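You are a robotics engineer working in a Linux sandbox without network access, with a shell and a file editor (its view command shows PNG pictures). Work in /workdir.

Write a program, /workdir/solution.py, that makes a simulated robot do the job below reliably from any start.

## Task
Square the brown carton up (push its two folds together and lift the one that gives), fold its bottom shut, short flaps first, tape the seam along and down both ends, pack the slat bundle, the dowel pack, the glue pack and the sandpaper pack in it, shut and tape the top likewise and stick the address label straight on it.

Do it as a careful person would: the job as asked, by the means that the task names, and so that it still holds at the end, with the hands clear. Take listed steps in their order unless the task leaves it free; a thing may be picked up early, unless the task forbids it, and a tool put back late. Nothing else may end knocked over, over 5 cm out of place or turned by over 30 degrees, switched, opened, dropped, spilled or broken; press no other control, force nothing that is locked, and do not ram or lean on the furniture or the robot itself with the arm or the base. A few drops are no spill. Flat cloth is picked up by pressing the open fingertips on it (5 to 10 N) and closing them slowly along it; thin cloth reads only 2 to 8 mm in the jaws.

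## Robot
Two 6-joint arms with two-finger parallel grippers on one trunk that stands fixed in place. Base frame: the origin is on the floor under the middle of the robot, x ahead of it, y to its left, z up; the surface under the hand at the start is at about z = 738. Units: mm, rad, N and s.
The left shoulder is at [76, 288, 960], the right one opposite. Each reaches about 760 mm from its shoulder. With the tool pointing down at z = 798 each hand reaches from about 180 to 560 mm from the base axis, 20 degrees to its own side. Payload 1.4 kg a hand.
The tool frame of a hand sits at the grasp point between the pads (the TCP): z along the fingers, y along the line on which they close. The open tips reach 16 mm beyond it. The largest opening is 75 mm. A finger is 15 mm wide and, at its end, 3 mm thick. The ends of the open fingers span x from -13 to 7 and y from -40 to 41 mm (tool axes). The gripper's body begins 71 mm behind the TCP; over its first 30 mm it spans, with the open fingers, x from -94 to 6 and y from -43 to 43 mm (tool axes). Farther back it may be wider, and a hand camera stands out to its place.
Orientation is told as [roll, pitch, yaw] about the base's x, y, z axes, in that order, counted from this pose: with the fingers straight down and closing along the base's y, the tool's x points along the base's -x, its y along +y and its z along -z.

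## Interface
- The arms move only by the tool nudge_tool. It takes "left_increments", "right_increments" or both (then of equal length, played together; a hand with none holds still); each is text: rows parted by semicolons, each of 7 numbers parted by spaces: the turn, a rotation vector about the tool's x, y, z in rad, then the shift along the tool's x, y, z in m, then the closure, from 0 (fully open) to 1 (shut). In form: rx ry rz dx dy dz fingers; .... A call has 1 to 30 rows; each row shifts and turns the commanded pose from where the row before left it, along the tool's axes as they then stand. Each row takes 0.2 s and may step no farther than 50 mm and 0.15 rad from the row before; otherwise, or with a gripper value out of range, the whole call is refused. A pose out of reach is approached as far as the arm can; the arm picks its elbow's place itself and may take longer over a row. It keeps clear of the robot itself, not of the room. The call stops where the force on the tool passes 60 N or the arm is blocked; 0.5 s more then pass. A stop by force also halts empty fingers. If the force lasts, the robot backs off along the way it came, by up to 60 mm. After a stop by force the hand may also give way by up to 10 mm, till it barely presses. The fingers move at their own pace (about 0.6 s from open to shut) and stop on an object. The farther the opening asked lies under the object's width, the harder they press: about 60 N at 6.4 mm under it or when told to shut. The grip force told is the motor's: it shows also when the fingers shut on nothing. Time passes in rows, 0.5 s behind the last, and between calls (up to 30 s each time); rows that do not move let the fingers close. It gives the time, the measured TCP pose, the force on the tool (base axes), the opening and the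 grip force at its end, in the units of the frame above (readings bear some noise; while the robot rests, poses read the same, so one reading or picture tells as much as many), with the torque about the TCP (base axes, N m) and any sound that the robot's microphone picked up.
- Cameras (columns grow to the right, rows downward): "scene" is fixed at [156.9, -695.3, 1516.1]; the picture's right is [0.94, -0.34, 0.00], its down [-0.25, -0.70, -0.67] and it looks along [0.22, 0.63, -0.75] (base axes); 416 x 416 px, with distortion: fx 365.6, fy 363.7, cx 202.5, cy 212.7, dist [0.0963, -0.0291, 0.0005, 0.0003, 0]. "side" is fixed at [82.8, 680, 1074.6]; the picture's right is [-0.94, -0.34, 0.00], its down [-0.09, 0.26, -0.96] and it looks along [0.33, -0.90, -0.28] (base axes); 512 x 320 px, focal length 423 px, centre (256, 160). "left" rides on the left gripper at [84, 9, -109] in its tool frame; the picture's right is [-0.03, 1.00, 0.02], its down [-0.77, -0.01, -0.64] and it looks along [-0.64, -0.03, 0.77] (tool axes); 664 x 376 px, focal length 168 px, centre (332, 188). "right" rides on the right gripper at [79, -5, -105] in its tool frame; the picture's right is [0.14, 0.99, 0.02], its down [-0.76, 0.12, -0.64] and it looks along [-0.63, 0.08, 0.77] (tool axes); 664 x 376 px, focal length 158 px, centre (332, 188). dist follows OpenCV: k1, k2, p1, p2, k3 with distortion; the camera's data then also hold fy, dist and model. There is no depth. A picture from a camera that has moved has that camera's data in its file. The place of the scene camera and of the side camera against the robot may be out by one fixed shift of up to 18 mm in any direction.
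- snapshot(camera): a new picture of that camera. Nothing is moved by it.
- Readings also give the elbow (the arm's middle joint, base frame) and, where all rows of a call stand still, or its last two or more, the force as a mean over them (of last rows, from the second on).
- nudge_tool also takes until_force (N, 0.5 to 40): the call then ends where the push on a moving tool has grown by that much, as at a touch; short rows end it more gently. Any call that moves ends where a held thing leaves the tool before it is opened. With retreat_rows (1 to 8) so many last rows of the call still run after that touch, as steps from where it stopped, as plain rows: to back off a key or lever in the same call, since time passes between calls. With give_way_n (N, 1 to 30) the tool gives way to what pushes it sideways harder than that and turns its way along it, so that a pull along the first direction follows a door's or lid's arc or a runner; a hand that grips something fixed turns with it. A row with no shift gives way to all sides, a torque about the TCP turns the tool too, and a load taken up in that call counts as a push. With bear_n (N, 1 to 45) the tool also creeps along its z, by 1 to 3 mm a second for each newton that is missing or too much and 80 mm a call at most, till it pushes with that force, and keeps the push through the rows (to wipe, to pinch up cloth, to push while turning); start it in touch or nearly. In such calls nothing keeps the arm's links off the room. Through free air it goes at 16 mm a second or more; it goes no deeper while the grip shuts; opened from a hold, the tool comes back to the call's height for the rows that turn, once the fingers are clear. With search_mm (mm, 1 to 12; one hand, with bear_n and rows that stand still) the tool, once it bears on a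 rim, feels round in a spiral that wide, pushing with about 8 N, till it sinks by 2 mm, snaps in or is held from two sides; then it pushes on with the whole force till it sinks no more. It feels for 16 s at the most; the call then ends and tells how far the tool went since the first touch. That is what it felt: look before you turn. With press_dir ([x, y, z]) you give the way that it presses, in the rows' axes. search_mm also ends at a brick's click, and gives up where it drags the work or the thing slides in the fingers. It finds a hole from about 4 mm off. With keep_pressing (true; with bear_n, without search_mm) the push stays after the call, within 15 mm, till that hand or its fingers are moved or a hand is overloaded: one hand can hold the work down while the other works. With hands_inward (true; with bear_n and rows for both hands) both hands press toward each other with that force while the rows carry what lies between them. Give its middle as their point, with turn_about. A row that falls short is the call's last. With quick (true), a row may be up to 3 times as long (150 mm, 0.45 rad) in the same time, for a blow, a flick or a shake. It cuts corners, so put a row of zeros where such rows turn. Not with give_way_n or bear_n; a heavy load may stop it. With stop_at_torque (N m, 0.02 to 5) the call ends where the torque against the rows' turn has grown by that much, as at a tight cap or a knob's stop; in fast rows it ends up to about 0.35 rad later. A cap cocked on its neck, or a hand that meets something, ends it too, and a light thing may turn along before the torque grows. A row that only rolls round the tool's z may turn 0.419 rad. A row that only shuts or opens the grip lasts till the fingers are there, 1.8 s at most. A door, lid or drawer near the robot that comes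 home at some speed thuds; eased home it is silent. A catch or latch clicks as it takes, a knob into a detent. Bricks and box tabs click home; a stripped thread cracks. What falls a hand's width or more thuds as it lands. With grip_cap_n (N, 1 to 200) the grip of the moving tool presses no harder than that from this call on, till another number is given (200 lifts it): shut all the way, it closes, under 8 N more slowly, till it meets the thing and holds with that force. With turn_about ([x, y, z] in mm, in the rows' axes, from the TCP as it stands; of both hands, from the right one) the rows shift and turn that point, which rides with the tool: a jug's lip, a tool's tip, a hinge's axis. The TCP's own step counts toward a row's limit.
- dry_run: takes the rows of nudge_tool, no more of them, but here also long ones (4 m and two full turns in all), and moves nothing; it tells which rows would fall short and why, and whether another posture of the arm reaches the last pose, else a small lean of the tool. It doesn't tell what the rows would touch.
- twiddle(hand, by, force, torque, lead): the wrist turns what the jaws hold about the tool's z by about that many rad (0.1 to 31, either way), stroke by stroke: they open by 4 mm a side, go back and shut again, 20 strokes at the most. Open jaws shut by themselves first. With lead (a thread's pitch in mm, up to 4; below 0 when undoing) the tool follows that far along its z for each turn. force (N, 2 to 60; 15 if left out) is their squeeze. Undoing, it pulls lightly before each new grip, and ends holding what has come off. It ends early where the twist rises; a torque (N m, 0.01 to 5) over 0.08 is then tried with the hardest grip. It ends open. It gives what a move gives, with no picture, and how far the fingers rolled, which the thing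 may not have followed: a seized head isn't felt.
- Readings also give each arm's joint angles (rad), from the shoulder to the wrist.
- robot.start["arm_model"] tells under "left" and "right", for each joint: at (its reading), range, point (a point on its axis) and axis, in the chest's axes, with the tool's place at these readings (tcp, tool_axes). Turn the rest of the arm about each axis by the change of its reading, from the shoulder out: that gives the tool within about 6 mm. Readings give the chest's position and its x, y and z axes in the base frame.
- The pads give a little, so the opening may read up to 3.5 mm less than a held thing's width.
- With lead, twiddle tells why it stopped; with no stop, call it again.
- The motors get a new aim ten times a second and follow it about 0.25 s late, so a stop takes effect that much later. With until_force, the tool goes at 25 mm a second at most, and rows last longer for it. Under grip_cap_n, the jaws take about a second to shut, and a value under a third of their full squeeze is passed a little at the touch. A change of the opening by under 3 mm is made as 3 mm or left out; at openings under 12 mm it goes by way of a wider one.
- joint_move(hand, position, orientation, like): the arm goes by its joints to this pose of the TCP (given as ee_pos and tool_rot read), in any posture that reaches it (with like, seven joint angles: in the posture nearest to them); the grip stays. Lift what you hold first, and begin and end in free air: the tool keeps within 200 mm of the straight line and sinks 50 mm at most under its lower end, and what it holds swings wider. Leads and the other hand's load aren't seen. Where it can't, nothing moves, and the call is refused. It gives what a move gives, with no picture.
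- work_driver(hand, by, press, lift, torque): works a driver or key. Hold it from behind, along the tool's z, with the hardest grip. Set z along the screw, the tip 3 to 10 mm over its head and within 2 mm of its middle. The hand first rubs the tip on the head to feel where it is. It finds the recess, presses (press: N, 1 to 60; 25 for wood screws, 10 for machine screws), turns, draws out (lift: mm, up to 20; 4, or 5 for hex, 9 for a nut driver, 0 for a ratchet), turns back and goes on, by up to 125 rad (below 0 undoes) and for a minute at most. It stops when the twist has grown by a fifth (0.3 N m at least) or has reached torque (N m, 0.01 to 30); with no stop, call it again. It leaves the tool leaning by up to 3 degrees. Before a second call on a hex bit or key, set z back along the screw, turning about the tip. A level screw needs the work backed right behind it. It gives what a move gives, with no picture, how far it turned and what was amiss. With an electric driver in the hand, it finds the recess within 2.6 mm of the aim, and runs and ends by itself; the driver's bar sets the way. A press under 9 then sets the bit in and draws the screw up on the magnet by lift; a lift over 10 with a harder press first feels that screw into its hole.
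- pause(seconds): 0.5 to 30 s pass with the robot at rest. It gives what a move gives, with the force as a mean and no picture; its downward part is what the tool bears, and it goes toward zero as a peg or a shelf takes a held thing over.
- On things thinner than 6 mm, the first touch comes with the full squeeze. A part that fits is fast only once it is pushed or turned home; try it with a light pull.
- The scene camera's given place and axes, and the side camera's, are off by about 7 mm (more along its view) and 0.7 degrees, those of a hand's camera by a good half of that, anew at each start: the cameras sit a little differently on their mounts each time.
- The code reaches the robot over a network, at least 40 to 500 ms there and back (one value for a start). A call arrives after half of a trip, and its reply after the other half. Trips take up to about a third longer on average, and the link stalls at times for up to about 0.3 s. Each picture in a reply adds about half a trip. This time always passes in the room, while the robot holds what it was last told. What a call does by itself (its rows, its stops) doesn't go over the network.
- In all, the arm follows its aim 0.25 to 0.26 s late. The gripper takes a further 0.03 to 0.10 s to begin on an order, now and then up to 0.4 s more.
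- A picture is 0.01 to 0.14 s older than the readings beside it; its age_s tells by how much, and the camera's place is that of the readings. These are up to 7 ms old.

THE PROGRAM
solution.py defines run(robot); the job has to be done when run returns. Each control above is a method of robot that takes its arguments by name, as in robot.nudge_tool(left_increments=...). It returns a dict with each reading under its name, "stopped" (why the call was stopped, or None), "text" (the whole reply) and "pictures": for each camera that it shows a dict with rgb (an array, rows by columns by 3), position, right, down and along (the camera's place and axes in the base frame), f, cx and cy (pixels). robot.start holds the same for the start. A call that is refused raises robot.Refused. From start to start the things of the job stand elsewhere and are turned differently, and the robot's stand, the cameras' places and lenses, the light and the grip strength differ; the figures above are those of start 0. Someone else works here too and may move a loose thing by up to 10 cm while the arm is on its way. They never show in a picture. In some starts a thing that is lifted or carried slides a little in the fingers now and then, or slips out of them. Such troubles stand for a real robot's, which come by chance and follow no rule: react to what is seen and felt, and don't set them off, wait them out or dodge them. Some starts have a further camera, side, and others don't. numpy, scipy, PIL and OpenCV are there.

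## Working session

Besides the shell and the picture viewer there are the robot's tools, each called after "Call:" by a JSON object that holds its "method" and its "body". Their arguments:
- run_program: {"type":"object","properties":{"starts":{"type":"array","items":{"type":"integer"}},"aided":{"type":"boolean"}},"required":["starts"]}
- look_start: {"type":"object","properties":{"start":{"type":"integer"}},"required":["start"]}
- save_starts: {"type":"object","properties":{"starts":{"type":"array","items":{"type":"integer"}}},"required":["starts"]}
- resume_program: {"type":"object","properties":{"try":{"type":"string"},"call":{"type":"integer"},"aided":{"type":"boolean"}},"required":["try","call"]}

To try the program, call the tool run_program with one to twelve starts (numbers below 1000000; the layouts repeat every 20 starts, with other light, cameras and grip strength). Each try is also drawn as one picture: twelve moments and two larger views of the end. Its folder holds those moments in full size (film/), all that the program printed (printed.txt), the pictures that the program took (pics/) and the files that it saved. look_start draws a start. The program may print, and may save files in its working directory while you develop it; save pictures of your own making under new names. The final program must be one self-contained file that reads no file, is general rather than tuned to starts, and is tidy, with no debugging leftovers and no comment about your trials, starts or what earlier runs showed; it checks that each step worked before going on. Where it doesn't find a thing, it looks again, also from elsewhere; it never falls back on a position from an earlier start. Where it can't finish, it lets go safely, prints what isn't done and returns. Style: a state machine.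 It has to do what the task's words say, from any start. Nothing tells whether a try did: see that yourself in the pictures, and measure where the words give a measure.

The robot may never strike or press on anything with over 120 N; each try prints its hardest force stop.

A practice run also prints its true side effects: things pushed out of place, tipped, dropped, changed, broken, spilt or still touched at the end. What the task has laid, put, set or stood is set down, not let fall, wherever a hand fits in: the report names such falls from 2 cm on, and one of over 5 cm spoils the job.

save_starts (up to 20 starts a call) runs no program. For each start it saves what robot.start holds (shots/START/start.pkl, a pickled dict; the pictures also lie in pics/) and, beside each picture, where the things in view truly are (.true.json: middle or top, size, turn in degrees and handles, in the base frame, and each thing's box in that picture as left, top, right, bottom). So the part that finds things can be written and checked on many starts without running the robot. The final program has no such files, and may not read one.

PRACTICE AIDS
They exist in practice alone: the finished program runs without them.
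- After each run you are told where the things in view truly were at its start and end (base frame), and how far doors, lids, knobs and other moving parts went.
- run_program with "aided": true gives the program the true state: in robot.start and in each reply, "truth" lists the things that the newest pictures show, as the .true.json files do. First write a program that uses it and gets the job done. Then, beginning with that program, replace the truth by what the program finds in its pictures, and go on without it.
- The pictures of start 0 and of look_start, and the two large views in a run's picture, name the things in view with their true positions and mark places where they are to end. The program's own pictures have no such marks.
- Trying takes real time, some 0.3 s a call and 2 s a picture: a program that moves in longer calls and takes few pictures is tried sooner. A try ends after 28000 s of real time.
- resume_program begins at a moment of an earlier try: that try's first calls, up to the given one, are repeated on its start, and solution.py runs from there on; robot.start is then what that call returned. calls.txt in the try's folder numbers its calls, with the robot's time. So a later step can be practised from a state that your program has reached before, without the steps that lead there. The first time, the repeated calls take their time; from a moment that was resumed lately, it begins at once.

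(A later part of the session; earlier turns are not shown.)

```bash
cd /workdir/dev; cat job.py
```

```text
# ---------------------------------------------------------------- the job
SHORT, LONG = (0, 2), (1, 3)
END = {"right": 0, "left": 2}           # the carton's side that each hand works on
BROAD = {"right": 3, "left": 1}
FLAP_GRIPS = [pinches(reach - 20, FLAP - 14) for reach in REACH_OF_WALL[::-1]] * 2
BACKING = [(0, -14, gap, 0) for gap in (22, 0, 0, 0, 0, 30)]
TAPING_GRIP = frame((-45, -17.5, -4), turn(EY, rad(-10)) @ turn(EZ, math.pi) @ DOWN)
GUN_GRIPS = np.array([frame((x, -17.5, -3), turn(EX, rad(roll)) @ turn(EY, rad(-pitch)) @ DOWN)
                      for x, pitch in ((-85, -15), (-68, 0), (-58, 15), (-50, 30), (-50, 42)) for roll in (0, -18, 18)])
ROLLER = placed(140.5, -49.5, 0, rad(45))
# The roller's way, from the middle of the carton's top: along the seam, up, the gun's tilt, and its push along and up.
UP_THE_WALL = [(165, -65, 45, 0, 0), (140, -65, 45, 0, 0), (137, -65, 45, -5, 0), (137, -32, 45, -5, 0), (137, -4, 45, -5, 0),
               (143, 8, 45, 0, 0), (140, 36, 45, 0, 0)]
ALONG_THE_TOP = [(106, 36, 40, 0, 0), (106, 11, 40, 0, 0), (106, 13, 40, 0, -4), (68, 13, 40, 0, -4), (25, 13, 40, 0, -4),
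                 (-18, 13, 40, 0, -4), (-12, 50, 40, 0, 0)]
# The pads' way as the carton is turned over: out from its end, ahead of its middle and above the table.
TIPPING = [(30, -66, 149), (0, -66, 149), (0, -52, 237), (0, -48, 205), (0, -4, 173), (0, 0, 153), (30, 0, 153)]
LABEL_GRIPS = np.array([placed(-47, -aside * math.sin(slant), 0, slant) @ about(1, rad(dip)) @ frame((0, 0, 0), aim(EX, flip * EY)) @ placed(3, 0, -9)
                        for slant in np.radians(range(-90, 91, 15)) for aside in (10, 26) for dip in (18, 25, 32) for flip in (1, -1)])
LABEL_SPOTS = np.array([placed(0, aside, 0, yaw) for aside in (42, -42) for yaw in (0, math.pi)])
HANGING_LABEL = vec(*[(x, y, z) for x, z in ((-5, -35), (10, -80)) for y in (-28, 0, 28)])
LAYING = placed(vec(66, 62, 45, 25, 10, 0), 0, vec(130, 100, 80, 58, 36, 12))
DABS = [(25, 0), (-10, 0), (-42, -22), (-42, 22), (0, 24), (42, 22), (42, -22), (0, -24)]
MOST_SETBACKS, MOST_VISITS = 6, {"stand_up": 50, "recover": 50}


def stroke(angle, deepest, distance, force):
    """Steps that push a flap over and let it back: its angle, the fingertips' distance from its hinge and its face, and their push."""
    first, last = math.degrees(angle), 0.53 * deepest
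    return [(first, 58, 22, 0), (first, 58, 0, 0), (first + 12, 60, 0, 0.6 * force), (deepest, distance, 0, force),
            (last, 54, 0, 0), (last, 54, 30, 0)]


def lower_pad(turns):
    return TIP - np.sign(turns[..., 2, 1, None]) * EY * WIDEST / 2


def top_of(carton):
    return carton.pose() @ placed(0, 0, TOP)


def gun_poses(carton, rows, grip=TAPING_GRIP):
    along, up, tilt = np.transpose(rows)[:3]
    return top_of(carton)[..., None, :, :] @ placed(along, 0, up) @ about(0, SQUARE) @ about(2, -np.radians(tilt)) @ inverse(ROLLER) @ grip


def taping_options(carton):
    """The right hand's way with the gun, and how the open left one may hold both flaps down meanwhile."""
    rows = UP_THE_WALL[::3] + ALONG_THE_TOP[2::3]
    holds = np.array([placed(along, 0, 4, rad(heading)) @ about(1, rad(-tilt)) @ about(2, math.pi * flip) @ frame(-DOWN @ TIP, DOWN)
                      for along in (-72, -84, -96) for heading in (0, -15, 15, 30) for tilt in (0, 12, 24, 36) for flip in (0, 1)])
    balls = np.column_stack([apply(inverse(TAPING_GRIP), GUN_BALLS[:, :3]), GUN_BALLS[:, 3] - 6])
    return {"right": Options(gun_poses(carton, rows)[None], 22, balls),
            "left": Options(np.repeat((top_of(carton) @ holds)[:, None], len(rows), 1), WIDEST, liking=20 * np.abs(holds[:, 1, 1]) + holds[:, 0, 3] / 4)}


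def squaring_poses(place):
    """The hands beside the folds of the flat carton, and the right one pushing it over."""
    lean = lambda tilt: place[..., :3, :3] @ aim((math.sin(rad(tilt)), 0, -math.cos(rad(tilt))), -EY)
    at = lambda x, z, tilt: frame((place @ (x, 0, z, 1))[..., :3] - lean(tilt) @ TIP, lean(tilt))
    return {"left": np.stack([at(-228, 45, 50), at(-228, 0, 50), at(-207, 0, 50)], -3),
            "right": np.stack([at(228, 45, -50), at(228, 0, -50), at(-25, 165, -50)], -3)}


class Job(Bench):
    """The states of the job. Each one looks at how things stand, does one step if that is needed, and names the next state."""

    def __init__(self, robot):
        super().__init__(robot)
        self.views, self.places, self.gun_home = [], {}, None
        self.strips, self.label_way, self.label_laid = 0, None, False
        self.visits, self.setbacks, self.interrupted = Counter(), Counter(), None

    def end_in_work(self):
        return "top" if self.carton.other_flaps else "bottom"

    # ------------------------------------------------------------ getting ready
    def survey(self):
        arms = self.arms
        unknown = [(np.eye(4), vec(2000, 2000, 825)), (placed(1550, 0, 0), vec(1000, 2000, 1020))]
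        for hand in sorted(HANDS, key=lambda h: -SIDE[h] * arms.tip(h)[1]):
            arms.travel(hand, tool_pose(hand, HOME), unknown)
            arms.grip(hand, 0)
        swing = -0.01 * len(self.views) * np.eye(6)[0]
        for q in SURVEY:
            paths = {h: arms.route(h, tool_pose(h, q + swing), unknown + [(placed(0, -1000 * SIDE[h], 0), vec(2000, 1000, 3000))], True) for h in HANDS}
            arms.move({h: path or arms.aimed[h] for h, path in paths.items()}, step=45)
            self.views += [arms.look(h) for h in HANDS]
        self.take_stock(self.views)
        self.views = []
        return self.choose_places

    def choose_places(self):
        grid = lambda xs, ys, yaws: placed(*np.transpose(list(itertools.product(xs, ys, [self.floor], np.radians(yaws)))))
        packs = [self.things[name] for name in PACKS]
        fixed = self.around(*packs)
        borne = lambda places, x, y: np.all([self.on_table((places @ (a, b, 0, 1))[:, :3]) for a in (-x, x) for b in (-y, y)], 0)

        def clear(places, x, y):
            rim = np.array([(a, b, 20, 1) for a in np.linspace(-x, x, 9) for b in np.linspace(-y, y, 5)])
            return np.min([gap_to_box((places @ rim.T).swapaxes(1, 2), *box).min(1) for box in fixed[1:]], 0)

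        places = grid(range(320, 441, 20), range(-60, 141, 20), range(-100, -79, 5))
        score = np.min([rate(h, Options(poses), [fixed] * 3) for h, poses in squaring_poses(places).items()]
                       + [clear(places, 205, 136), 100 * borne(places, 240, 45)], 0)
        score -= [apart(T, placed(380, 0, self.floor, -SQUARE)) / 30 + apart(T, self.carton.place()) / 100 for T in places]
        self.places["flat"] = places[score.argmax()]
        places = grid(range(340, 441, 10), range(-80, 101, 10), range(-80, -54, 5))
        score = np.minimum(clear(places, 124, 89) / 3, AMPLE) + 100 * borne(places, 110, 75)
        self.places["work"] = places[np.argmax(score - [apart(T, placed(380, -10, self.floor, rad(-65))) / 8 for T in places])]
        self.places["facing"] = placed(*self.places["work"][:3, 3], rad(-88))
        return self.clear_space

    def work_zones(self):
        """Where nothing may lie while the carton is worked on."""
        zones = [(self.places["work"] @ about(2, yaw), vec(180, 125, 0)) for yaw in (0, SQUARE)]
        if self.carton.pitch and not self.carton.other_flaps:
            zones += [(self.places["flat"] @ placed(0, 15, 0), vec(345, 105, 0))] + [(blend(self.carton.place(), self.places["flat"], s), vec(210 + 15 * s, 140 + 15 * s, 0))
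                                                                   for s in (0.3, 0.65, 1)]
        return zones

    def is_handy(self, pack, poses, rating=10):
        """Whether a hand can take the pack from straight above at these poses."""
        grips = pack_grips(pack)[0][:2]
        options = Options(shifted(poses[:, None, None] @ grips[:, None], vec(0, 55)[:, None] * EZ).reshape(-1, 2, 4, 4), self.jaws_for(pack))
        return np.max([rate(h, options, [self.around(pack)] * 2).reshape(-1, 2) for h in HANDS], (0, 2)) > rating

    def shift_pack(self, pack):
        """Takes a pack to a handy place out of the way, or rakes it nearer; tells whether either could be done."""
        in_the_way = not self.is_free(pack, pack.pose, self.work_zones(), -30)
        return self.carry_aside(pack, in_the_way, 20, 540) or self.rake(pack, in_the_way) or self.carry_aside(pack, in_the_way, 6, 570)

    def carry_aside(self, pack, anywhere, margin, reach):
        zones, (grips, liking) = self.work_zones(), pack_grips(pack)
        goals = placed(*np.transpose(list(itertools.product(range(200, 660, 20), range(-640, 641, 20), [pack.pose[2, 3]],
                                                            np.radians(range(0, 180, 20))))))
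        goals = goals[self.is_free(pack, goals, [(T, half + 8) for T, half in zones], margin) & (goals[:, 1, 3] * pack.pose[1, 3] > -20000)
                      & (np.hypot(goals[:, 0, 3] - 60, np.abs(goals[:, 1, 3]) - 300) < reach)]
        if not len(goals):
            return False
        handy, roomy = self.is_handy(pack, goals, 22), self.is_free(pack, goals, [(T, half + 25) for T, half in zones], 32)
        offsets = (np.unique(goals[:, :3, 3], axis=0) - goals[:, None, :3, 3]) @ goals[:, :3, :2]
        share_of_room = (np.abs(offsets) < pack.half[:2] + 45).all(-1).mean(1)
        cost = (np.linalg.norm(goals[:, :2, 3] - pack.pose[:2, 3], axis=1) + np.hypot(goals[:, 0, 3] - 330, np.abs(goals[:, 1, 3]) - 420) / 2
                + 400 * ~handy + 200 * ~roomy + 600 * share_of_room)
        order = np.argsort(cost)
        order = order[handy[order] | anywhere]
        order = np.r_[order[:20], order[20::1 + len(order) // 80]]
        if not len(order):
            return False
        goals, cost = np.vstack([goals[order], goals[order] @ about(2, math.pi)]), np.tile(cost[order], 2)
        options, scenes = self.carry_options(pack, grips, liking - cost[:, None] / 40, goals, 55), [self.scene(pack)] * 4
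        hand = self.handiest(options, scenes)
        if rate(hand, options[hand], scenes).max() < ENOUGH:
            return False
        goal, grip = divmod(self.plan({hand: options[hand]}, scenes, f"move the {pack.name}")[hand], len(grips))
        self.pick(pack, hand, grips[grip], 55)
        self.go({hand: above(hand, goals[goal] @ grips[grip], 55)})
        self.put_down(hand, goals[goal])
        self.visits[pack.name] += 3
        self.check_on(pack, hand)
        return True

    def rake(self, pack, anywhere):
        hand = "left" if pack.pose[1, 3] > 0 else "right"
        inward = (vec(60, 300 * SIDE[hand], 0) - pack.pose[:3, 3]) * (1, 1, 0)
        steps = [turn(EZ, rad(angle)) @ unit(inward) * length for angle in range(-60, 61, 15) for length in range(40, 201, 20)]
        zones = () if anywhere else self.work_zones()
        steps = [s for s in steps if self.is_free(pack, shifted(pack.pose, np.linspace(s / 2, 1.1 * s, 5)), zones, 12).all()]
        if np.linalg.norm(inward) < 480 or not steps:
            return False
        goal = shifted(pack.pose, min(steps, key=lambda s: abs(np.linalg.norm(inward - s) - 440)))

        def check():
            self.check_on(pack, hand)
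            return pack.pose

        axis = np.abs(inward @ pack.pose[:3, :2]).argmax()
        out = -np.sign(inward @ pack.pose[:3, axis]) * np.eye(3)[axis]
        self.shove(pack.pose, goal, {hand: (pack.half * out + (pack.half[2] - 16) * EZ, out)}, 0.45, 0.0, lambda T: self.scene(pack), check)
        pack.pose = goal
        self.visits[pack.name] += 1
        self.examine(pack)
        return True

    def clear_space(self):
        """Takes the packs out of the carton's way, and brings in those that would be hard to reach past it."""
        zones = self.work_zones()
        packs = [self.things[name] for name in PACKS]
        laid_out = abs(self.carton.shear) < rad(75) or apart(self.carton.place(), self.places["flat"]) < 28
        in_the_way = [pack for pack in packs if self.visits[pack.name] < 10 and not self.is_free(pack, pack.pose, zones, -30)]
        far_off = [pack for pack in packs if laid_out and self.visits[pack.name] < 3 and not self.is_handy(pack, pack.pose[None])]
        if any(self.shift_pack(pack) for pack in in_the_way + far_off):
            return self.clear_space
        return self.square if laid_out else self.lay_out

    def lay_out(self):
        self.slide_carton(self.places["flat"])
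        return self.clear_space

    # ------------------------------------------------------------ squaring and standing up
    def square(self):
        if abs(self.carton.shear) < rad(25):
            return self.stand_up
        if self.carton.shear > rad(62):
            self.open_folds()
        self.push_over()
        self.inspect()
        return self.square

    def open_folds(self):
        """Pushes the two folds together, lifts the right one and raises its wall to past upright."""
        arms = self.arms
        poses = squaring_poses(self.carton.place())
        for hand in HANDS:
            arms.grip(hand, 0)
        self.go({h: poses[h][0] for h in HANDS})
        self.glance()
        place = self.carton.place()
        turns = {h: T[0, :3, :3] for h, T in squaring_poses(place).items()}
        beside = lambda h, out, up: self.touching(h, turns[h], apply(place, (-SIDE[h] * out, 0, up)))
        table = self.feel_table(lambda h, up: beside(h, 226, up))
        wanted = np.clip(table["right"], -2, 3) + (6, 8, 4.5)[int(self.setbacks["square"]) % 3]
        height = wanted + 2
        for _ in range(3):
            arms.move({"left": [beside("left", out, table["left"] - 2) for out in (220, 214, 197)],
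                       "right": [beside("right", out, height + up) for out, up in ((224, 14), (214, 0), (197, 0))]}, step=5)
            too_high = arms.tip("right")[2] - self.floor - wanted
            if -1.8 < too_high < 2.5:
                break
            height -= too_high
        left, right = (arms.tip(h) for h in HANDS)
        span = lambda: np.linalg.norm(arms.tip("right") - arms.tip("left"))
        flat_span, pivot = span(), right - 172 * place[:3, 0] - left

        def let_down(why):
            arms.move({"right": [beside("right", 205, 20), beside("right", 245, 10)]}, step=10)
            raise Trouble(why)

        def raise_to(angle, force):
            hinge = pivot + left + place[:3, 0] * ((arms.tip("left") - left) @ place[:3, 0])
            tip = hinge + 172 * place[:3, :3] @ (math.cos(rad(angle)), 0, math.sin(rad(angle)))
            arms.move({"right": self.touching("right", turns["right"], tip, force * unit(left - tip))}, step=7)
            if np.linalg.norm(arms.tip("left") - left) > 48 or arms.tip("left")[2] > left[2] + 6:
                let_down("the left fingers have slipped off the fold")
            if force >= 10 and arms.force("right") @ place[:3, 0] < 4:
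                let_down("the right fingers have slipped off the fold")

        for angle, force in ((0, 5), (8, 7), (8, 12), (9, 16), (10, 20), (11, 24), (12, 28)):
< truncated lines 252-569 >
...- way, 0)], -1)))
            redness, shown = view.colours(pixels) @ (1, 0, -1), view.shows(pixels).all(0)
            seen, taped = seen | shown, taped | shown & (np.median(redness[:5], 0) - np.median(redness[5:], 0) > 0.18)
            eyes.append(view.pose[:3, 3])
            LOG("   tape", 100 * (np.median(redness[:5], 0) - np.median(redness[5:], 0)), "unseen", (~shown).sum(), apply(inverse(top), eyes[-1]), "BARE" * int((seen & ~taped).any()))
        bare = seen & ~taped
        self.visits["strip", self.strips] += 1
        if bare.any() and self.visits["strip", self.strips] < 4:
            return self.ready_gun
        if bare.any():
            print("Not done: a strip of tape has a gap.")
        self.strips += 1
        return {2: self.tip_over, 4: self.return_gun}.get(self.strips, self.turn_round)

    def turn_round(self):
        """Turns the shut carton, stroke by stroke, till its other end is on the right."""
        goal = self.places["work"] @ about(2, math.pi)
        if apart(self.carton.place(), goal) < 35:
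            self.carton = self.last_seen = self.carton.moved(self.carton.place() @ about(2, math.pi))
            return self.ready_gun
        left = wrap(yaw_of(goal) - self.carton.yaw)
        self.slide_carton(goal @ about(2, left / math.ceil(abs(left) / rad(100) + 1e-6) - left))
        return self.turn_round

    def return_gun(self):
        gun = self.things["tape gun"]
        self.examine(gun)
        if apart(gun.pose, self.gun_home) < 35:
            return self.take_label
        self.shift_gun(shifted(self.gun_home @ about(2, np.radians((0, -6, 6))), vec((0, 0, 0), (-12, 0, 0))[:, None]).reshape(-1, 4, 4))
        return self.return_gun

    # ------------------------------------------------------------ turning over and packing
    def tip_over(self):
        """Lifts the carton by its ends, off its middle, between the pads of the lower fingers, so that it swings onto its side."""
        arms, place, facing = self.arms, self.carton.place(), self.places["facing"]
        if self.carton.other_flaps:
            return self.stand_up
        if apart(place, facing) > 35:
            self.slide_carton(facing)
            return self.tip_over
        point = lambda h, out, ahead, up: apply(place, (-SIDE[h] * (124 + out), ahead, up))
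        lying = lambda: Carton(0, 0, self.floor, 0, SQUARE, other_flaps=SQUARE).moved(place @ placed(0, -12, 0))
        inward, options = {h: SIDE[h] * place[:3, 0] for h in HANDS}, {}
        for h in HANDS:
            (askew, across, _), upright = (inward[h] @ TURNS).T, TURNS[:, 2, 1]
            fitting = (np.abs(askew) < 0.4) & (np.abs(upright) > 0.68) & (np.sign(upright) * across > 0.62) & (TURNS[:, 2, 2] < 0)
            turns = TURNS[fitting]
            options[h] = Options(tips_at([point(h, *step) for step in TIPPING], turns, lower_pad(turns)), WIDEST, touching=3,
                                 liking=-30 * np.abs(np.abs(askew[fitting]) - 0.12))
        scenes = [self.scene()] * 2 + [self.around()] * 3 + [self.around() + lying().boxes()] * 2
        turns = {h: options[h].poses[way, 0, :3, :3] for h, way in self.plan(options, scenes, "turn the carton over").items()}
        LOG("   pads", *[100 * inward[h] @ turns[h] for h in HANDS])
        poses = lambda steps, force=0.0: {h: [self.touching(h, turns[h], point(h, *step), force * inward[h], lower_pad(turns[h])) for step in steps]
                                          for h in HANDS}
        span = lambda: -sum(apply(arms.pose(h), lower_pad(turns[h])) @ inward[h] for h in HANDS)
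        for hand in HANDS:
            arms.grip(hand, WIDEST)
        self.go({h: path[0] for h, path in poses(TIPPING[:1]).items()})
        self.glance()
        place = self.carton.place()
        arms.move(poses(TIPPING[:2]), step=10)
        arms.move(poses(TIPPING[1:2], 7.5), step=8)
        length, self.carton = span(), lying()
        arms.move(poses(TIPPING[2:3], 7.5), step=4)
        PEEK(self, "scene"); LOG("   span", length, span())
        if span() < length - 10:
            raise Trouble("the carton has slipped out")
        arms.move(poses(TIPPING[3:6], 7.5), step=5)
        arms.move(poses(TIPPING[5:]), step=8)
        self.inspect()
        return self.tip_over

    def slot_for(self, pack):
        """Two rows of two layers, the flat packs below."""
        layer, row = divmod(PACKS.index(pack.name), 2)
        below = 2 * self.things[PACKS[row]].half[2] * layer
        return self.carton.place() @ placed(0, (-32, 31)[row], 9 + below + pack.half[2])

    def pack(self):
        waiting = [self.things[name] for name in PACKS if self.things[name] not in self.packed]
        if not waiting:
            return self.fold_short
        pack = waiting[0]
        grips, liking = pack_grips(pack)
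        play = min(106 - pack.half[0], 22)
        ends = np.array([placed(along, 0, abs(tilt) / 3) @ about(0, rad(tilt)) @ about(2, end)
                         for along in (0, -play, play) for tilt in range(-12, 13, 4) for end in (0, math.pi)])
        liking = liking - 25 * np.abs(ends[:, 1:2, 2])
        rise = 2 * TOP + FLAP + 20 + pack.half[0] / 4 + pack.half[2] - (self.slot_for(pack)[2, 3] - self.floor)
        options, scenes = self.carry_options(pack, grips, liking, self.slot_for(pack) @ ends, rise), [self.scene(pack)] * 4
        hand = self.handiest(options, scenes)
        if rate(hand, options[hand], scenes).max() < ENOUGH and self.shift_pack(pack):
            return self.pack
        end, grip = divmod(self.plan({hand: options[hand]}, scenes, f"pack the {pack.name}")[hand], len(grips))
        self.pick(pack, hand, grips[grip], 55)
        over = lambda: above(hand, self.slot_for(pack) @ ends[end] @ self.held[hand][1], rise)
        self.go({hand: over()})
        self.glance()
        self.arms.move({hand: over()})
        self.put_down(hand, self.slot_for(pack) @ ends[end], rise)
        self.packed.append(pack)
        if len(waiting) == 1:
            self.inspect()
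        return self.pack

    # ------------------------------------------------------------ labelling
    def label_options(self, carton):
        """Every way to pinch the label with every spot for it: before it, at it, beyond and over the spot, at that and drawn out."""
        first = np.tile(self.things["label"].pose @ LABEL[0] @ LABEL_GRIPS, (len(LABEL_SPOTS), 1, 1))
        over, last = ((top_of(carton) @ LABEL_SPOTS[:, None] @ step @ LABEL_GRIPS).reshape(-1, 4, 4) for step in LAYING[[0, -1]])
        back = lambda T: shifted(T, T[:, :3, 2] * (-36, -36, 0))
        return Options(np.stack([back(first), first, over, last, back(last)], 1), 14, liking=np.tile(40 * LABEL_GRIPS[:, 0, 2], len(LABEL_SPOTS)))

    def see_label(self, views, near):
        """The pose of the label where it lies on the carton, or None."""
        label, height = self.things["label"], near[2, 3] - 2 * LABEL[0][2, 3]
        guesses = [near @ placed(x, y, 0, rad(yaw)) for x in (0, -22, 22) for y in (0, -16, 16) for yaw in (0, -12, 12)]
        pose, _, fit = max((label.fit(views, height, *T[:2, 3], yaw_of(T)) for T in guesses), key=lambda found: found[2])
        LOG("   label", xyy(inverse(near) @ pose), "q%.2f" % fit, TRUE_LABEL(self, near, views))
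        return pose @ LABEL[0] if fit > 0.2 else None

    def label_scenes(self, carton):
        label = self.things["label"]
        return [self.around(label) + [Solid(label.pose @ FEEDER[0], FEEDER[1])] + carton.boxes()] * 5

    def take_label(self):
        """Turns the carton so that the label can be laid on it, and takes the label off its feeder by the free end."""
        arms, label = self.arms, self.things["label"]
        self.examine(label)
        turned = [self.carton] + [self.carton.moved(self.places["work"] @ about(2, rad(angle))) for angle in (0, -30, -55, -80)]
        scores = [rate("right", self.label_options(carton), self.label_scenes(carton)).max() - 6 * (carton is not self.carton) for carton in turned]
        LOG("   label", np.array(scores))
        if np.argmax(scores):
            self.slide_carton(turned[np.argmax(scores)].place())
            return self.take_label
        way = self.plan({"right": self.label_options(self.carton)}, self.label_scenes(self.carton), "take the label")["right"]
        poses = lambda: self.label_options(self.carton).poses[way]
        arms.grip("right", 30)
        self.go({"right": poses()[0]})
        arms.move({"right": poses()[:2]}, step=10)
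        arms.grip("right", 0)
        PEEK(self, "right")
        arms.move({"right": shifted(poses()[1], vec(10, 125)[:, None] * EZ)}, step=8)
        self.label_way = way
        arms.carried["right"] = np.c_[apply(inverse(LABEL_GRIPS[way % len(LABEL_GRIPS)]), HANGING_LABEL), np.full(len(HANGING_LABEL), 12)]
        return self.lay_label

    def label_spot(self):
        return top_of(self.carton) @ LABEL_SPOTS[self.label_way // len(LABEL_GRIPS)]

    def lay_label(self):
        """Drags the hanging label flat onto a long flap, and sets it straight while it is still in the fingers."""
        arms, grip = self.arms, LABEL_GRIPS[self.label_way % len(LABEL_GRIPS)]
        self.go({"right": self.label_spot() @ LAYING[0] @ grip})
        PEEK(self, "scene")
        self.inspect()
        spot = self.label_spot()
        arms.move({"right": spot @ LAYING @ grip}, step=6)
        arms.carried["right"] = NO_BALLS
        for _ in range(3):
            laid = self.see_label(self.views_of(spot[:3, 3], ["left"], (200, 300), [arms.look("right")]), spot)
            if laid is None:
                self.back_off("right")
                return self.take_label
            if abs(yaw_of(inverse(spot) @ laid)) < rad(1.5) and apart(laid, spot) < 9:
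                break
            arms.move({"right": [blend(laid, spot, s) @ inverse(laid) @ arms.aimed["right"] for s in (0.5, 1)]}, step=4, rows=2)
        return self.press_label

    def press_label(self):
        """The left fingertips pin the label while the right hand lets go of it, and then press it down all over."""
        arms, spot, now = self.arms, self.label_spot(), self.arms.aimed["right"]
        drawn_out = shifted(now, now[:3, 2] * (-36, -36, 0))
        pressing = tips_at(apply(spot, [(50, 0, 70), (25, 0, 0), (25, 0, 0), (-42, 22, 0), (-42, -22, 0)]), TURNS)
        options = {"right": Options(np.array([[now, now, drawn_out] + [tool_pose("right", ASIDE)] * 2]), 12),
                   "left": Options(pressing, liking=-10 * TURNS[:, 2, 2])}
        turn_left = TURNS[self.plan(options, [self.scene()] * 5, "press the label")["left"]]
        dab = lambda x, y, up, force=0: self.touching("left", turn_left, apply(spot, (x, y, up)), -force * EZ)
        arms.grip("left", 0)
        arms.travel("left", dab(50, 0, 70), self.scene())
        arms.move({"left": [dab(25, 0, 30), dab(25, 0, 0), dab(25, 0, 0, 6)]}, step=10)
        arms.grip("right", 12)
        arms.move({"right": drawn_out}, step=5)
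        PEEK(self, "right")
        dabs = [dab(x, y, up, force) for x, y in DABS for up, force in ((15, 0), (0, 0), (0, 6), (0, 6), (0, 0), (15, 0))][3:] + [dab(0, 0, 70)]
        self.take_view("right", spot[:3, 3], avoid=arm_balls("left", joints_for("left", np.array(dabs[::3]))[0], 0).reshape(1, -1, 4))
        arms.move({"left": dabs}, step=10, rows=2)
        self.label_laid = True
        return self.check_label

    def check_label(self):
        views = self.views_of(top_of(self.carton)[:3, 3], HANDS)
        self.see_carton(views, 30, 8)
        found = [T for T in (self.see_label(views, top_of(self.carton) @ spot) for spot in LABEL_SPOTS[::2]) if T is not None]
        if not any(abs(wrap(yaw_of(T) - self.carton.yaw, math.pi)) < rad(6) for T in found):
            print("Not done: the label isn't seen to lie straight on the carton.")
        return self.withdraw

    # ------------------------------------------------------------ when a step hasn't worked, and at the end
    def let_go(self):
        """Puts down what the hands hold and draws them back."""
        arms = self.arms
        for hand in HANDS:
            if hand in self.held and not self.holds(hand):
                thing, grip = self.held[hand]
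                fallen = arms.pose(hand) @ inverse(grip)
                thing.pose = placed(*fallen[:2, 3], thing.pose[2, 3], yaw_of(fallen))
                self.lost.append(thing)
                self.forget_load(hand)
            if hand not in self.held and arms.opening[hand] < 25 and arms.width(hand) > 1:
                arms.move({hand: arms.pose(hand)}, step=15)
                arms.grip(hand, min(arms.width(hand) + 25, WIDEST))
        for hand in HANDS:
            self.back_off(hand)
        for hand, (thing, grip) in list(self.held.items()):
            self.go({hand: shifted(thing.pose @ grip, 60 * EZ)})
            self.put_down(hand, thing.pose)

    def recover(self):
        """Lets go, looks how things stand now, and takes up the step that was broken off."""
        if not self.carton:
            return self.interrupted
        self.let_go()
        self.inspect()
        while self.lost:
            thing = self.lost[-1]
            if self.interrupted == self.pack and covered(thing.pose[:3, 3], [self.footprint(self.carton)]):
                self.packed.append(thing)
            else:
                self.examine(thing)
            self.lost.pop()
        return self.ready_gun if self.interrupted == self.tape else self.interrupted

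    def give_up(self):
        steps = (("squaring the carton", bool(self.carton) and abs(self.carton.shear) < rad(25)),
                 ("shutting and taping its bottom", self.strips >= 2), ("packing it", len(self.packed) == len(PACKS)),
                 ("shutting and taping its top", self.strips >= 4), ("sticking the label on", self.label_laid))
        print("Not done:", ", ".join(name for name, done in steps if not done) or "the last check")
        if self.carton:
            with contextlib.suppress(Trouble):
                self.let_go()
            with contextlib.suppress(Trouble):
                self.withdraw()

    def withdraw(self):
        self.go({hand: tool_pose(hand, HOME) for hand in HANDS})

    def advance(self, state):
        """Runs a state and gives the next one; None at the end."""
        name = state.__name__
        self.visits[name] += 1
        if self.visits[name] > MOST_VISITS.get(name, 20) or self.setbacks[name] >= MOST_SETBACKS:
            return self.give_up
        try:
            return state()
        except Trouble as trouble:
            print(f"{name.replace('_', ' ')}: {trouble}")
            TROUBLE(self, name, trouble)
            self.setbacks[name] += 0.3 if isinstance(trouble, Moved) else 1
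            if state != self.recover:
                self.interrupted = state
            return self.recover


def run(robot):
    job = Job(robot)
    state = job.survey
    while state:
        state = job.advance(state)
```

```bash
cd /workdir/dev; sed -n 250,572p job.py
```

```text
        for angle, force in ((0, 5), (8, 7), (8, 12), (9, 16), (10, 20), (11, 24), (12, 28)):
            raise_to(angle, force)
            if span() < flat_span - 6.5:
                break
        for angle, force in ((22, 10), (35, 6), (50, 4)):
            raise_to(angle, force)
        if span() > flat_span - 20:
            let_down("the fold hasn't given")
        self.carton = self.carton.moved(place @ placed(-87 + 56, 0, 0))._replace(shear=rad(40))
        for angle in (65, 80, 95, 110):
            raise_to(angle, 3)
        arms.wait(2)
        for angle in (95, 80, 65, 55):
            raise_to(angle, 0)
        self.carton = self.carton.moved(place @ placed(-87 + 55, 0, 0))._replace(shear=rad(39))
        arms.move({h: drawn_back(arms.aimed[h], 40) for h in HANDS})
        self.inspect()
        if self.carton.shear > rad(62):
            raise Trouble("the carton hasn't opened")

    def push_over(self):
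        """Takes the lying carton's upper fold between open fingers, and holds it far past square so that it springs back to square."""
        arms = self.arms
        foot_of = lambda carton: carton.place() @ placed(122 - 87 * math.sin(carton.shear), 0, 3)
        tilted = lambda tilt: foot[:3, :3] @ aim((math.sin(rad(tilt)), 0, -math.cos(rad(tilt))), -EY)

        def straddling(angle, force=0.0, out=0.0):
            fold = apply(foot @ about(1, -rad(angle)), (172, 0, -3))
            between_tips = foot[:3, :3] @ (out - 20 - 29 / math.tan(rad(max(angle, 55))), 0, out / 7 - 15)
            return self.touching("right", tilted(-35), fold + between_tips, -force * EZ)

        stopping = lambda out, up: self.touching("left", tilted(48), apply(foot, (-248 - out, 0, up)))
        foot, first = foot_of(self.carton), 90 - math.degrees(self.carton.shear)
        arms.grip("left", 0)
        arms.grip("right", 50)
        self.go({"right": drawn_back(straddling(first, out=22), 60), "left": stopping(20, 45)})
        self.glance()
        foot = foot_of(self.carton)
        arms.move({"left": [stopping(15, 4), stopping(0, -1)]}, step=15)
        arms.move({"right": [drawn_back(straddling(first, out=22), back) for back in (60, 0)]
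                   + [straddling(angle) for angle in np.linspace(first, 116, 10)] + [straddling(116, 7)]}, step=15)
        arms.move({"left": [stopping(40, 15), stopping(130, 55)]}, step=20)
        arms.move({"right": [straddling(angle, 7) for angle in np.linspace(116, 137, 5)]})
        arms.wait(7)
        arms.move({"right": [straddling(angle) for angle in np.linspace(135, 80, 12)] + [drawn_back(straddling(80), 60)]})
        self.carton = self.carton.moved(foot @ placed(-107, 0, 0))._replace(shear=rad(10))

    def stand_up(self):
        """Takes the carton by a long flap and stands it at its place, with the end in work up."""
        goal, lying = self.places["work"], bool(self.carton.pitch)
        if not lying and apart(self.carton.place(), goal) < 30:
            return self.pack if self.end_in_work() == "top" else self.fold_short
        tries, jaws = [], 60 if lying else 40
        for share in (1.0, 0.7, 0.4):
            place = blend(self.carton.place() @ placed(0, -50 * self.carton.pitch, 0), goal, share)
            place[0, 3] = max(place[0, 3], 340 * lying)
            for side in LONG[:1] if lying else LONG:
                stages, flaps = self.carton_way(side, place, 6)
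                options = Options(self.pinch_way(flaps, FLAP_GRIPS[side][:, None]), [jaws] * 2 + [4] * 5 + [30] * 2, touching=0)
                scenes = [self.around() + [(T, half + 8) for T, half in stage.boxes([side])] for stage in stages[:1] + stages + stages[-1:]]
                tries += [(rate(h, options, scenes).max(), h, side, place, options, scenes) for h in HANDS]
            score, hand, side, place, options, scenes = max(tries, key=lambda t: t[0])
            if score >= 15:
                break
        if lying and score < 12 and apart(self.carton.place(), self.places["facing"]) > 20:
            self.slide_carton(self.places["facing"])
            return self.stand_up
        options = options._replace(liking=-np.abs(FLAP_GRIPS[side][:, 1, 3]) / (12 if lying else 30))
        grip = FLAP_GRIPS[side][self.plan({hand: options}, scenes, "move the carton")[hand]]
        way = lambda: self.pinch_way(self.carton_way(side, place, 16)[1], grip)
        path = self.pinch(hand, way, jaws)
        self.arms.move({hand: path[2:-1]}, step=14)
        self.carton = self.carton.moved(place)._replace(pitch=0.0)
        self.release(hand)
        self.inspect()
        return self.stand_up

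    def carton_way(self, side, place, count):
        """The carton on its way to stand at a place, and the poses of the flap that it is taken by.

        Its foot can be dragged but not pushed, so it is brought home before the carton tips over it."""
        carton, stages, flaps = self.carton, [], []
        first, last = carton.place() @ carton.foot(), place @ carton._replace(pitch=0.0).foot()
        for s in np.linspace(0, 1, count):
            stage = carton._replace(pitch=carton.pitch * (1 - s))
            stages.append(stage.moved(blend(first, last, min(s / 0.65, 1) if carton.pitch else s) @ inverse(stage.foot())).off_the_trunk())
            bend, lift = (-rad(28) * (1 - s) ** 0.7, 5 * math.sin(math.pi * s)) if carton.pitch else (0, 0)
            flaps.append(shifted(stages[-1].hinge(side, carton.angle(side) + bend), lift * EZ))
        edge = (0, 0, FLAP - 10)
        at_rest = shifted(flaps[0], apply(carton.hinge(side, carton.angle(side)), edge) - apply(flaps[0], edge))
        return stages[:1] + stages, np.array([at_rest] + flaps)

    @staticmethod
    def pinch_way(flaps, grips):
        """The hand's poses while it holds a flap, with its approach before them and its retreat after."""
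        poses = flaps @ grips
        return np.concatenate([drawn_back(poses[..., :1, :, :]), poses, drawn_back(poses[..., -1:, :, :])], -3)

    def pinch(self, hand, way, opening):
        """Takes hold of a flap at the start of a way, which is worked out anew after a last look."""
        self.arms.grip(hand, opening)
        self.go({hand: way()[0]})
        self.glance()
        path = way()
        self.arms.move({hand: path[:2]}, step=12)
        self.arms.grip(hand, 0)
        if not 1.2 < self.arms.width(hand) < 9:
            raise Trouble("the flap isn't between the fingers")
        return path

    def release(self, hand):
        self.arms.grip(hand, 30)
        self.arms.move({hand: drawn_back(self.arms.aimed[hand])})

    # ------------------------------------------------------------ folding
    def fold_short(self):
        """Over-folds the short flaps as far as there is room in the carton, so that they stay down."""
        carton = self.carton
        least = math.degrees(min(carton.flap0, carton.flap2))
        if least > (48 if self.packed else 78) or max(carton.flap1, carton.flap3) > rad(20):
            return self.fold_long
        if least > 48:
            self.overfold(152 - 5 * int(self.setbacks["fold_short"]))
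        else:
            self.fold_one(END, 102)
        self.inspect()
        return self.stand_up

    def fold_long(self):
        if min(self.carton.flap1, self.carton.flap3) > rad(42):
            return self.ready_gun
        self.fold_one(BROAD, 92)
        self.inspect()
        return self.fold_long if apart(self.carton.place(), self.places["work"]) < 45 else self.stand_up

    def fold_one(self, sides, deepest):
        """Breaks the crease of one of two opposite flaps. Once both are broken, pushes the higher one down."""
        stiff = sorted(side for side in sides.values() if self.carton.angle(side) < rad(14))
        if stiff:
            self.crease(stiff)
        else:
            self.push_flap(sides, min(HANDS, key=lambda h: self.carton.angle(sides[h])), deepest)

    def flap_point(self, side, step):
        return apply(self.carton.hinge(side, rad(step[0])), (5 + step[2], 0, step[1]))

    def approach_flaps(self, sides, strokes):
        """Takes the fingertips to the start of a stroke each, on opposite sides. Gives a hand's poses from one step to another."""
        stages = [self.carton] * len(BACKING)
        for h, side in sides.items():
            stages = [stage.folded([side], max(rad(step[0]), stage.angle(side))) for stage, step in zip(stages, strokes[h])]
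        turns = self.plan_touch({h: [self.flap_point(sides[h], step) for step in strokes[h]] for h in HANDS},
                                [self.around() + stage.boxes() for stage in stages], "fold the flaps")

        def poses(h, first, last, count):
            return [self.touching(h, turns[h], self.flap_point(sides[h], step), -step[3] * self.carton.hinge(sides[h], rad(step[0]))[:3, 0])
                    for step in np.linspace(first, last, count + 1)[1:]]

        self.go({h: poses(h, strokes[h][0], strokes[h][0], 1)[0] for h in HANDS})
        self.glance()
        return poses

    def push_flap(self, sides, hand, deepest):
        """Pushes a flap down, square to its face and as hard as it takes, while the other hand backs the carton."""
        arms, backer = self.arms, OTHER[hand]
        strokes = {hand: stroke(self.carton.angle(sides[hand]), deepest, 60, 0), backer: BACKING}
        poses = self.approach_flaps(sides, strokes)
        arms.move({h: poses(h, *strokes[h][:2], 3) for h in HANDS}, step=12)
        hinge, steps = self.carton.hinge(sides[hand]), {h: strokes[h][1] for h in HANDS}
        angle, force, slid = steps[hand][0], 2.0, np.zeros(3)
        for _ in range(9):
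            goal = min(angle + 17, deepest)
            before, steps = steps, {hand: (goal, 62, 0, force), backer: (*BACKING[1][:3], 0.5 + 0.8 * force * max(math.cos(rad(goal)), 0))}
            arms.move({h: shifted(np.array(poses(h, before[h], steps[h], 3)), slid * (h == hand)) for h in HANDS}, step=12)
            slid = hinge[:3, 0] * np.clip((arms.tip(backer) - self.flap_point(sides[backer], BACKING[1])) @ hinge[:3, 0], -25, 0)
            out, _, up = apply(inverse(hinge), arms.tip(hand) - slid)
            angle = math.degrees(math.atan2(-out, up)) + 4
            LOG("     push %.0f F%.1f -> %.0f r%.0f slid %.0f" % (goal, force, angle, math.hypot(out, up), np.linalg.norm(slid)))
            force = np.clip(force + 0.8 + (goal - angle) / 7, 1, 12)
            if angle > deepest - 6:
                break
        arms.wait(5)
        arms.move({h: poses(h, steps[h], strokes[h][4], 9) + poses(h, *strokes[h][4:], 2) for h in HANDS}, step=12)
        self.carton = self.carton.folded([sides[hand]], rad(strokes[hand][-1][0]))

    def overfold(self, deepest):
        """Pushes both short flaps far into the carton at once."""
        strokes = {h: stroke(self.carton.angle(END[h]), deepest, 44, 5) for h in HANDS}
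        poses = self.approach_flaps(END, strokes)
        for legs, seconds in (((0, 1, 2), 6), ((3, 4), 0.5)):
            self.arms.move({h: [T for k in legs for T in poses(h, *strokes[h][k:k + 2], (3, 3, 13, 9, 2)[k])] for h in HANDS}, step=12)
            self.arms.wait(seconds)
        self.carton = self.carton.folded(SHORT, rad(0.6 * deepest))

    def crease(self, sides):
        """Bends one of these flaps over between the fingers. The other hand keeps short flaps that stand up out of its way."""
        arms, carton = self.arms, self.carton
        holding = min(carton.flap0, carton.flap2) < rad(84) and tuple(sides) == LONG
        lying = frame((0, 0, 0), turn(EY, rad(47)) @ DOWN) @ placed(52, 0, 26)
        holds = np.array([placed(0, aside, -6) @ about(2, rad(heading + flip)) @ about(0, rad(roll)) @ lying for aside in (0, -25, 25)
                          for heading in (0, -12, 12) for flip in (0, 180) for roll in (0, -15, 15)])
        tries = []
        for last in (75, 60, 48, 40):
            for side, hand in itertools.product(sides, HANDS):
                angles = np.linspace(carton.angle(side), rad(last), 5)
                stages = [carton.folded(SHORT if side in LONG else [], SQUARE).folded([side], angle) for angle in np.r_[angles[0], angles, 0.55 * angles[-1]]]
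                scenes = [self.around() + stage.boxes([side]) for stage in stages]
                options = {hand: Options(self.pinch_way(carton.hinge(side, np.r_[angles, 0.55 * angles[-1]]), FLAP_GRIPS[side][:, None])[:, [*range(6), 7]],
                                         [40] * 2 + [4] * 4 + [30], touching=0)}
                if holding:
                    hold_path = [shifted(top_of(carton) @ holds, up * EZ) for up in (0, 0, 0, 0, 130, 130, 130)]
                    options[OTHER[hand]] = Options(np.stack(hold_path, 1), liking=-np.abs(holds[:, 1, :3]) @ (6, 0, 6))
                    scenes = [self.around() + stage.boxes([side, *SHORT]) for stage in stages]
                tries.append((choose(options, scenes)[0], last, side, hand, options, scenes))
            if max(t[0] for t in tries) >= 14:
                break
        _, last, side, hand, options, scenes = max(tries, key=lambda t: t[0])
        ways = self.plan(options, scenes, "crease a flap")
        grip, holder = FLAP_GRIPS[side][ways[hand]], OTHER[hand]

        def bend(first, last, force=5.0):
            flaps = self.carton.hinge(side, np.radians(np.linspace(first, last, 2 + int(abs(last - first) / 4))))
            arms.move({hand: [leaning(hand, flap @ grip, -force * EZ, torque=-0.04 * force * flap[:3, 1]) for flap in flaps]})

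        if holding:
            arms.grip(holder, 0)
            self.go({holder: options[holder].poses[ways[holder], -1], hand: options[hand].poses[ways[hand], 0]})
        self.pinch(hand, lambda: self.pinch_way(self.carton.hinge(side, vec(self.carton.angle(side))), grip), 40)
        if holding:
            hold = top_of(self.carton) @ holds[ways[holder]]
            arms.move({holder: [shifted(hold, 60 * EZ), leaning(holder, hold, -4 * EZ, (-52, 0, -26))]}, step=12)
        bend(math.degrees(self.carton.angle(side)), last / 2)
        if holding:
            arms.move({holder: [hold, shifted(hold, 130 * EZ)]}, step=20)
        bend(last / 2, last)
        arms.wait(3)
        bend(last, 0.55 * last, 0)
        self.carton = self.carton.folded([side], rad(0.55 * last)).folded(SHORT if holding else [], rad(86))
        self.release(hand)

    # ------------------------------------------------------------ taping
    def ready_gun(self):
        """Turns the gun on the table till the hand can take it the way round that taping needs."""
        if apart(self.carton.place(), self.places["work"]) >= 45:
            return self.stand_up
        gun = self.things["tape gun"]
        self.examine(gun)
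        scene = self.scene(gun)
        ready = lambda poses: rate("right", Options(shifted(poses[:, None] @ TAPING_GRIP, vec(0, 110)[:, None] * EZ), 40), [scene] * 2)
        if ready(gun.pose[None])[0] >= 12:
            return self.tape
        goals = shifted(gun.pose @ about(2, np.radians(range(-130, 131, 10))),
                        vec(*itertools.product(range(-160, 161, 40), range(-160, 161, 40), [0]))[:, None]).reshape(-1, 4, 4)
        goals = goals[self.is_free(gun, goals, self.work_zones(), 25)]
        self.shift_gun(goals[ready(goals) >= 24])
        return self.ready_gun

    def shift_gun(self, goals):
        """Moves the gun close over the table to the nearest of these goals that it can get to."""
        gun = self.things["tape gun"]
        grips = np.vstack([GUN_GRIPS, [TAPING_GRIP]])
        ways = np.array([[blend(gun.pose, goal, s) for s in np.linspace(0, 1, 9)] for goal in goals]).reshape(-1, 9, 4, 4)
        cost = np.array([apart(gun.pose, goal) / 25 for goal in goals]) + 15 * ~self.is_free(gun, ways[:, 1:-1], margin=8).all(1)
        if not len(goals):
            raise Trouble("there is no room to turn the tape gun")
        options = self.carry_options(gun, grips, grips[:, 0, 3] / 6 - 40 * np.abs(grips[:, 1, 2]) - cost[:, None], goals, 55)["right"]
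        goal, grip = divmod(self.plan({"right": options}, [self.scene(gun)] * 4, "move the tape gun")["right"], len(grips))
        rise = 15 if self.is_free(gun, ways[goal, 1:-1], margin=8).all() else 100
        self.pick(gun, "right", grips[grip], rise)
        self.gun_home = gun.pose if self.gun_home is None else self.gun_home
        self.arms.move({"right": shifted(ways[goal] @ self.held["right"][1], rise * EZ)}, step=15)
        self.put_down("right", goals[goal], rise)

    def tape(self):
        """Runs a strip up the right end and along the seam to past its middle, while the left hand holds the flaps down."""
        arms, gun = self.arms, self.things["tape gun"]
        shut = lambda: self.carton.folded(range(4), SQUARE)
        way = self.plan(taping_options(self.carton), [self.around(gun) + shut().boxes()] * 5, "tape the seam")["left"]
        holding = lambda: taping_options(self.carton)["left"].poses[way, 0]
        self.pick(gun, "right", TAPING_GRIP, 110)
        self.gun_home = gun.pose if self.gun_home is None else self.gun_home
        grip = self.held["right"][1]
        arms.grip("left", WIDEST)
        self.go({"right": gun_poses(self.carton, [(180, -20, 45)], grip)[0], "left": shifted(holding(), 80 * EZ)})
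        self.glance()
        hold, spring = holding(), 0 if self.carton.is_shut() else 6
        arms.move({"left": [shifted(hold, 65 * EZ)] + [leaning("left", hold, -force * EZ, TIP) for force in (spring, 14)]}, step=12)
        if abs(arms.tip("left")[2] - top_of(self.carton)[2, 3]) > 20:
            raise Trouble("the fingers don't hold the flaps down")
        self.carton = shut()
        self.glance()
        top, roller, trim = top_of(self.carton), (inverse(grip) @ ROLLER)[:3, 3], np.zeros(3)
        for row in UP_THE_WALL + ALONG_THE_TOP:
            pose, push = shifted(gun_poses(self.carton, [row], grip)[0], top[:3, :3] @ trim), top[:3, :3] @ (row[3], 0, row[4])
            arms.move({"right": leaning("right", pose, push, roller), "left": leaning("left", hold, push * (-0.8, -0.8, 0) - 14 * EZ, TIP)}, step=10)
            miss = apply(inverse(top) @ arms.pose("right"), roller) - (row[0], 0, row[1])
            trim = np.clip((miss[0] if row[3] and row[1] < -20 else trim[0], trim[1] - 0.6 * miss[1], miss[2] if row[4] else trim[2]),
                           (-9, -20, -9), (6, 20, 6))
            LOG("     roll", row[:2], apply(inverse(top) @ arms.pose("right"), roller), trim, apply(inverse(top), arms.tip("left")))
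            if row[4] and miss[2] < -18:
                arms.move({"right": [shifted(arms.pose("right"), top[:3, :3] @ (12, 0, up)) for up in (0, 70)]}, step=10)
                break
        arms.move({"left": [hold, shifted(hold, 70 * EZ)]})
        self.go({"right": shifted(gun.pose @ grip, 110 * EZ)})
        self.put_down("right", gun.pose)
        return self.check_tape

    def check_tape(self):
        """Looks for tape from the middle of the seam to down the right end; it is redder than the card beside it."""
        self.inspect()
        if not self.carton.is_shut():
            return self.fold_long
        top, eyes = top_of(self.carton), []
        way, aside = np.meshgrid((10, 30, 50, 70, 90, 110, 138, 158), (-10, -5, 0, 5, 10, -50, -42, 42, 50))
        seen = taped = np.zeros(way.shape[1], bool)
        while len(eyes) < 3 and not taped.all():
            self.take_view("right", apply(top, (100, 0, -15)), (230, 340), unlike=eyes, facing=top[:3, 0])
            view = self.arms.look("right")
            pixels = view.project(apply(top, np.stack([np.minimum(way, 124), aside, np.minimum(124 - way, 0)], -1)))
            redness, shown = view.colours(pixels) @ (1, 0, -1), view.shows(pixels).all(0)
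            seen, taped = seen | shown, taped | shown & (np.median(redness[:5], 0) - np.median(redness[5:], 0) > 0.18)
            eyes.append(view.pose[:3, 3])
```

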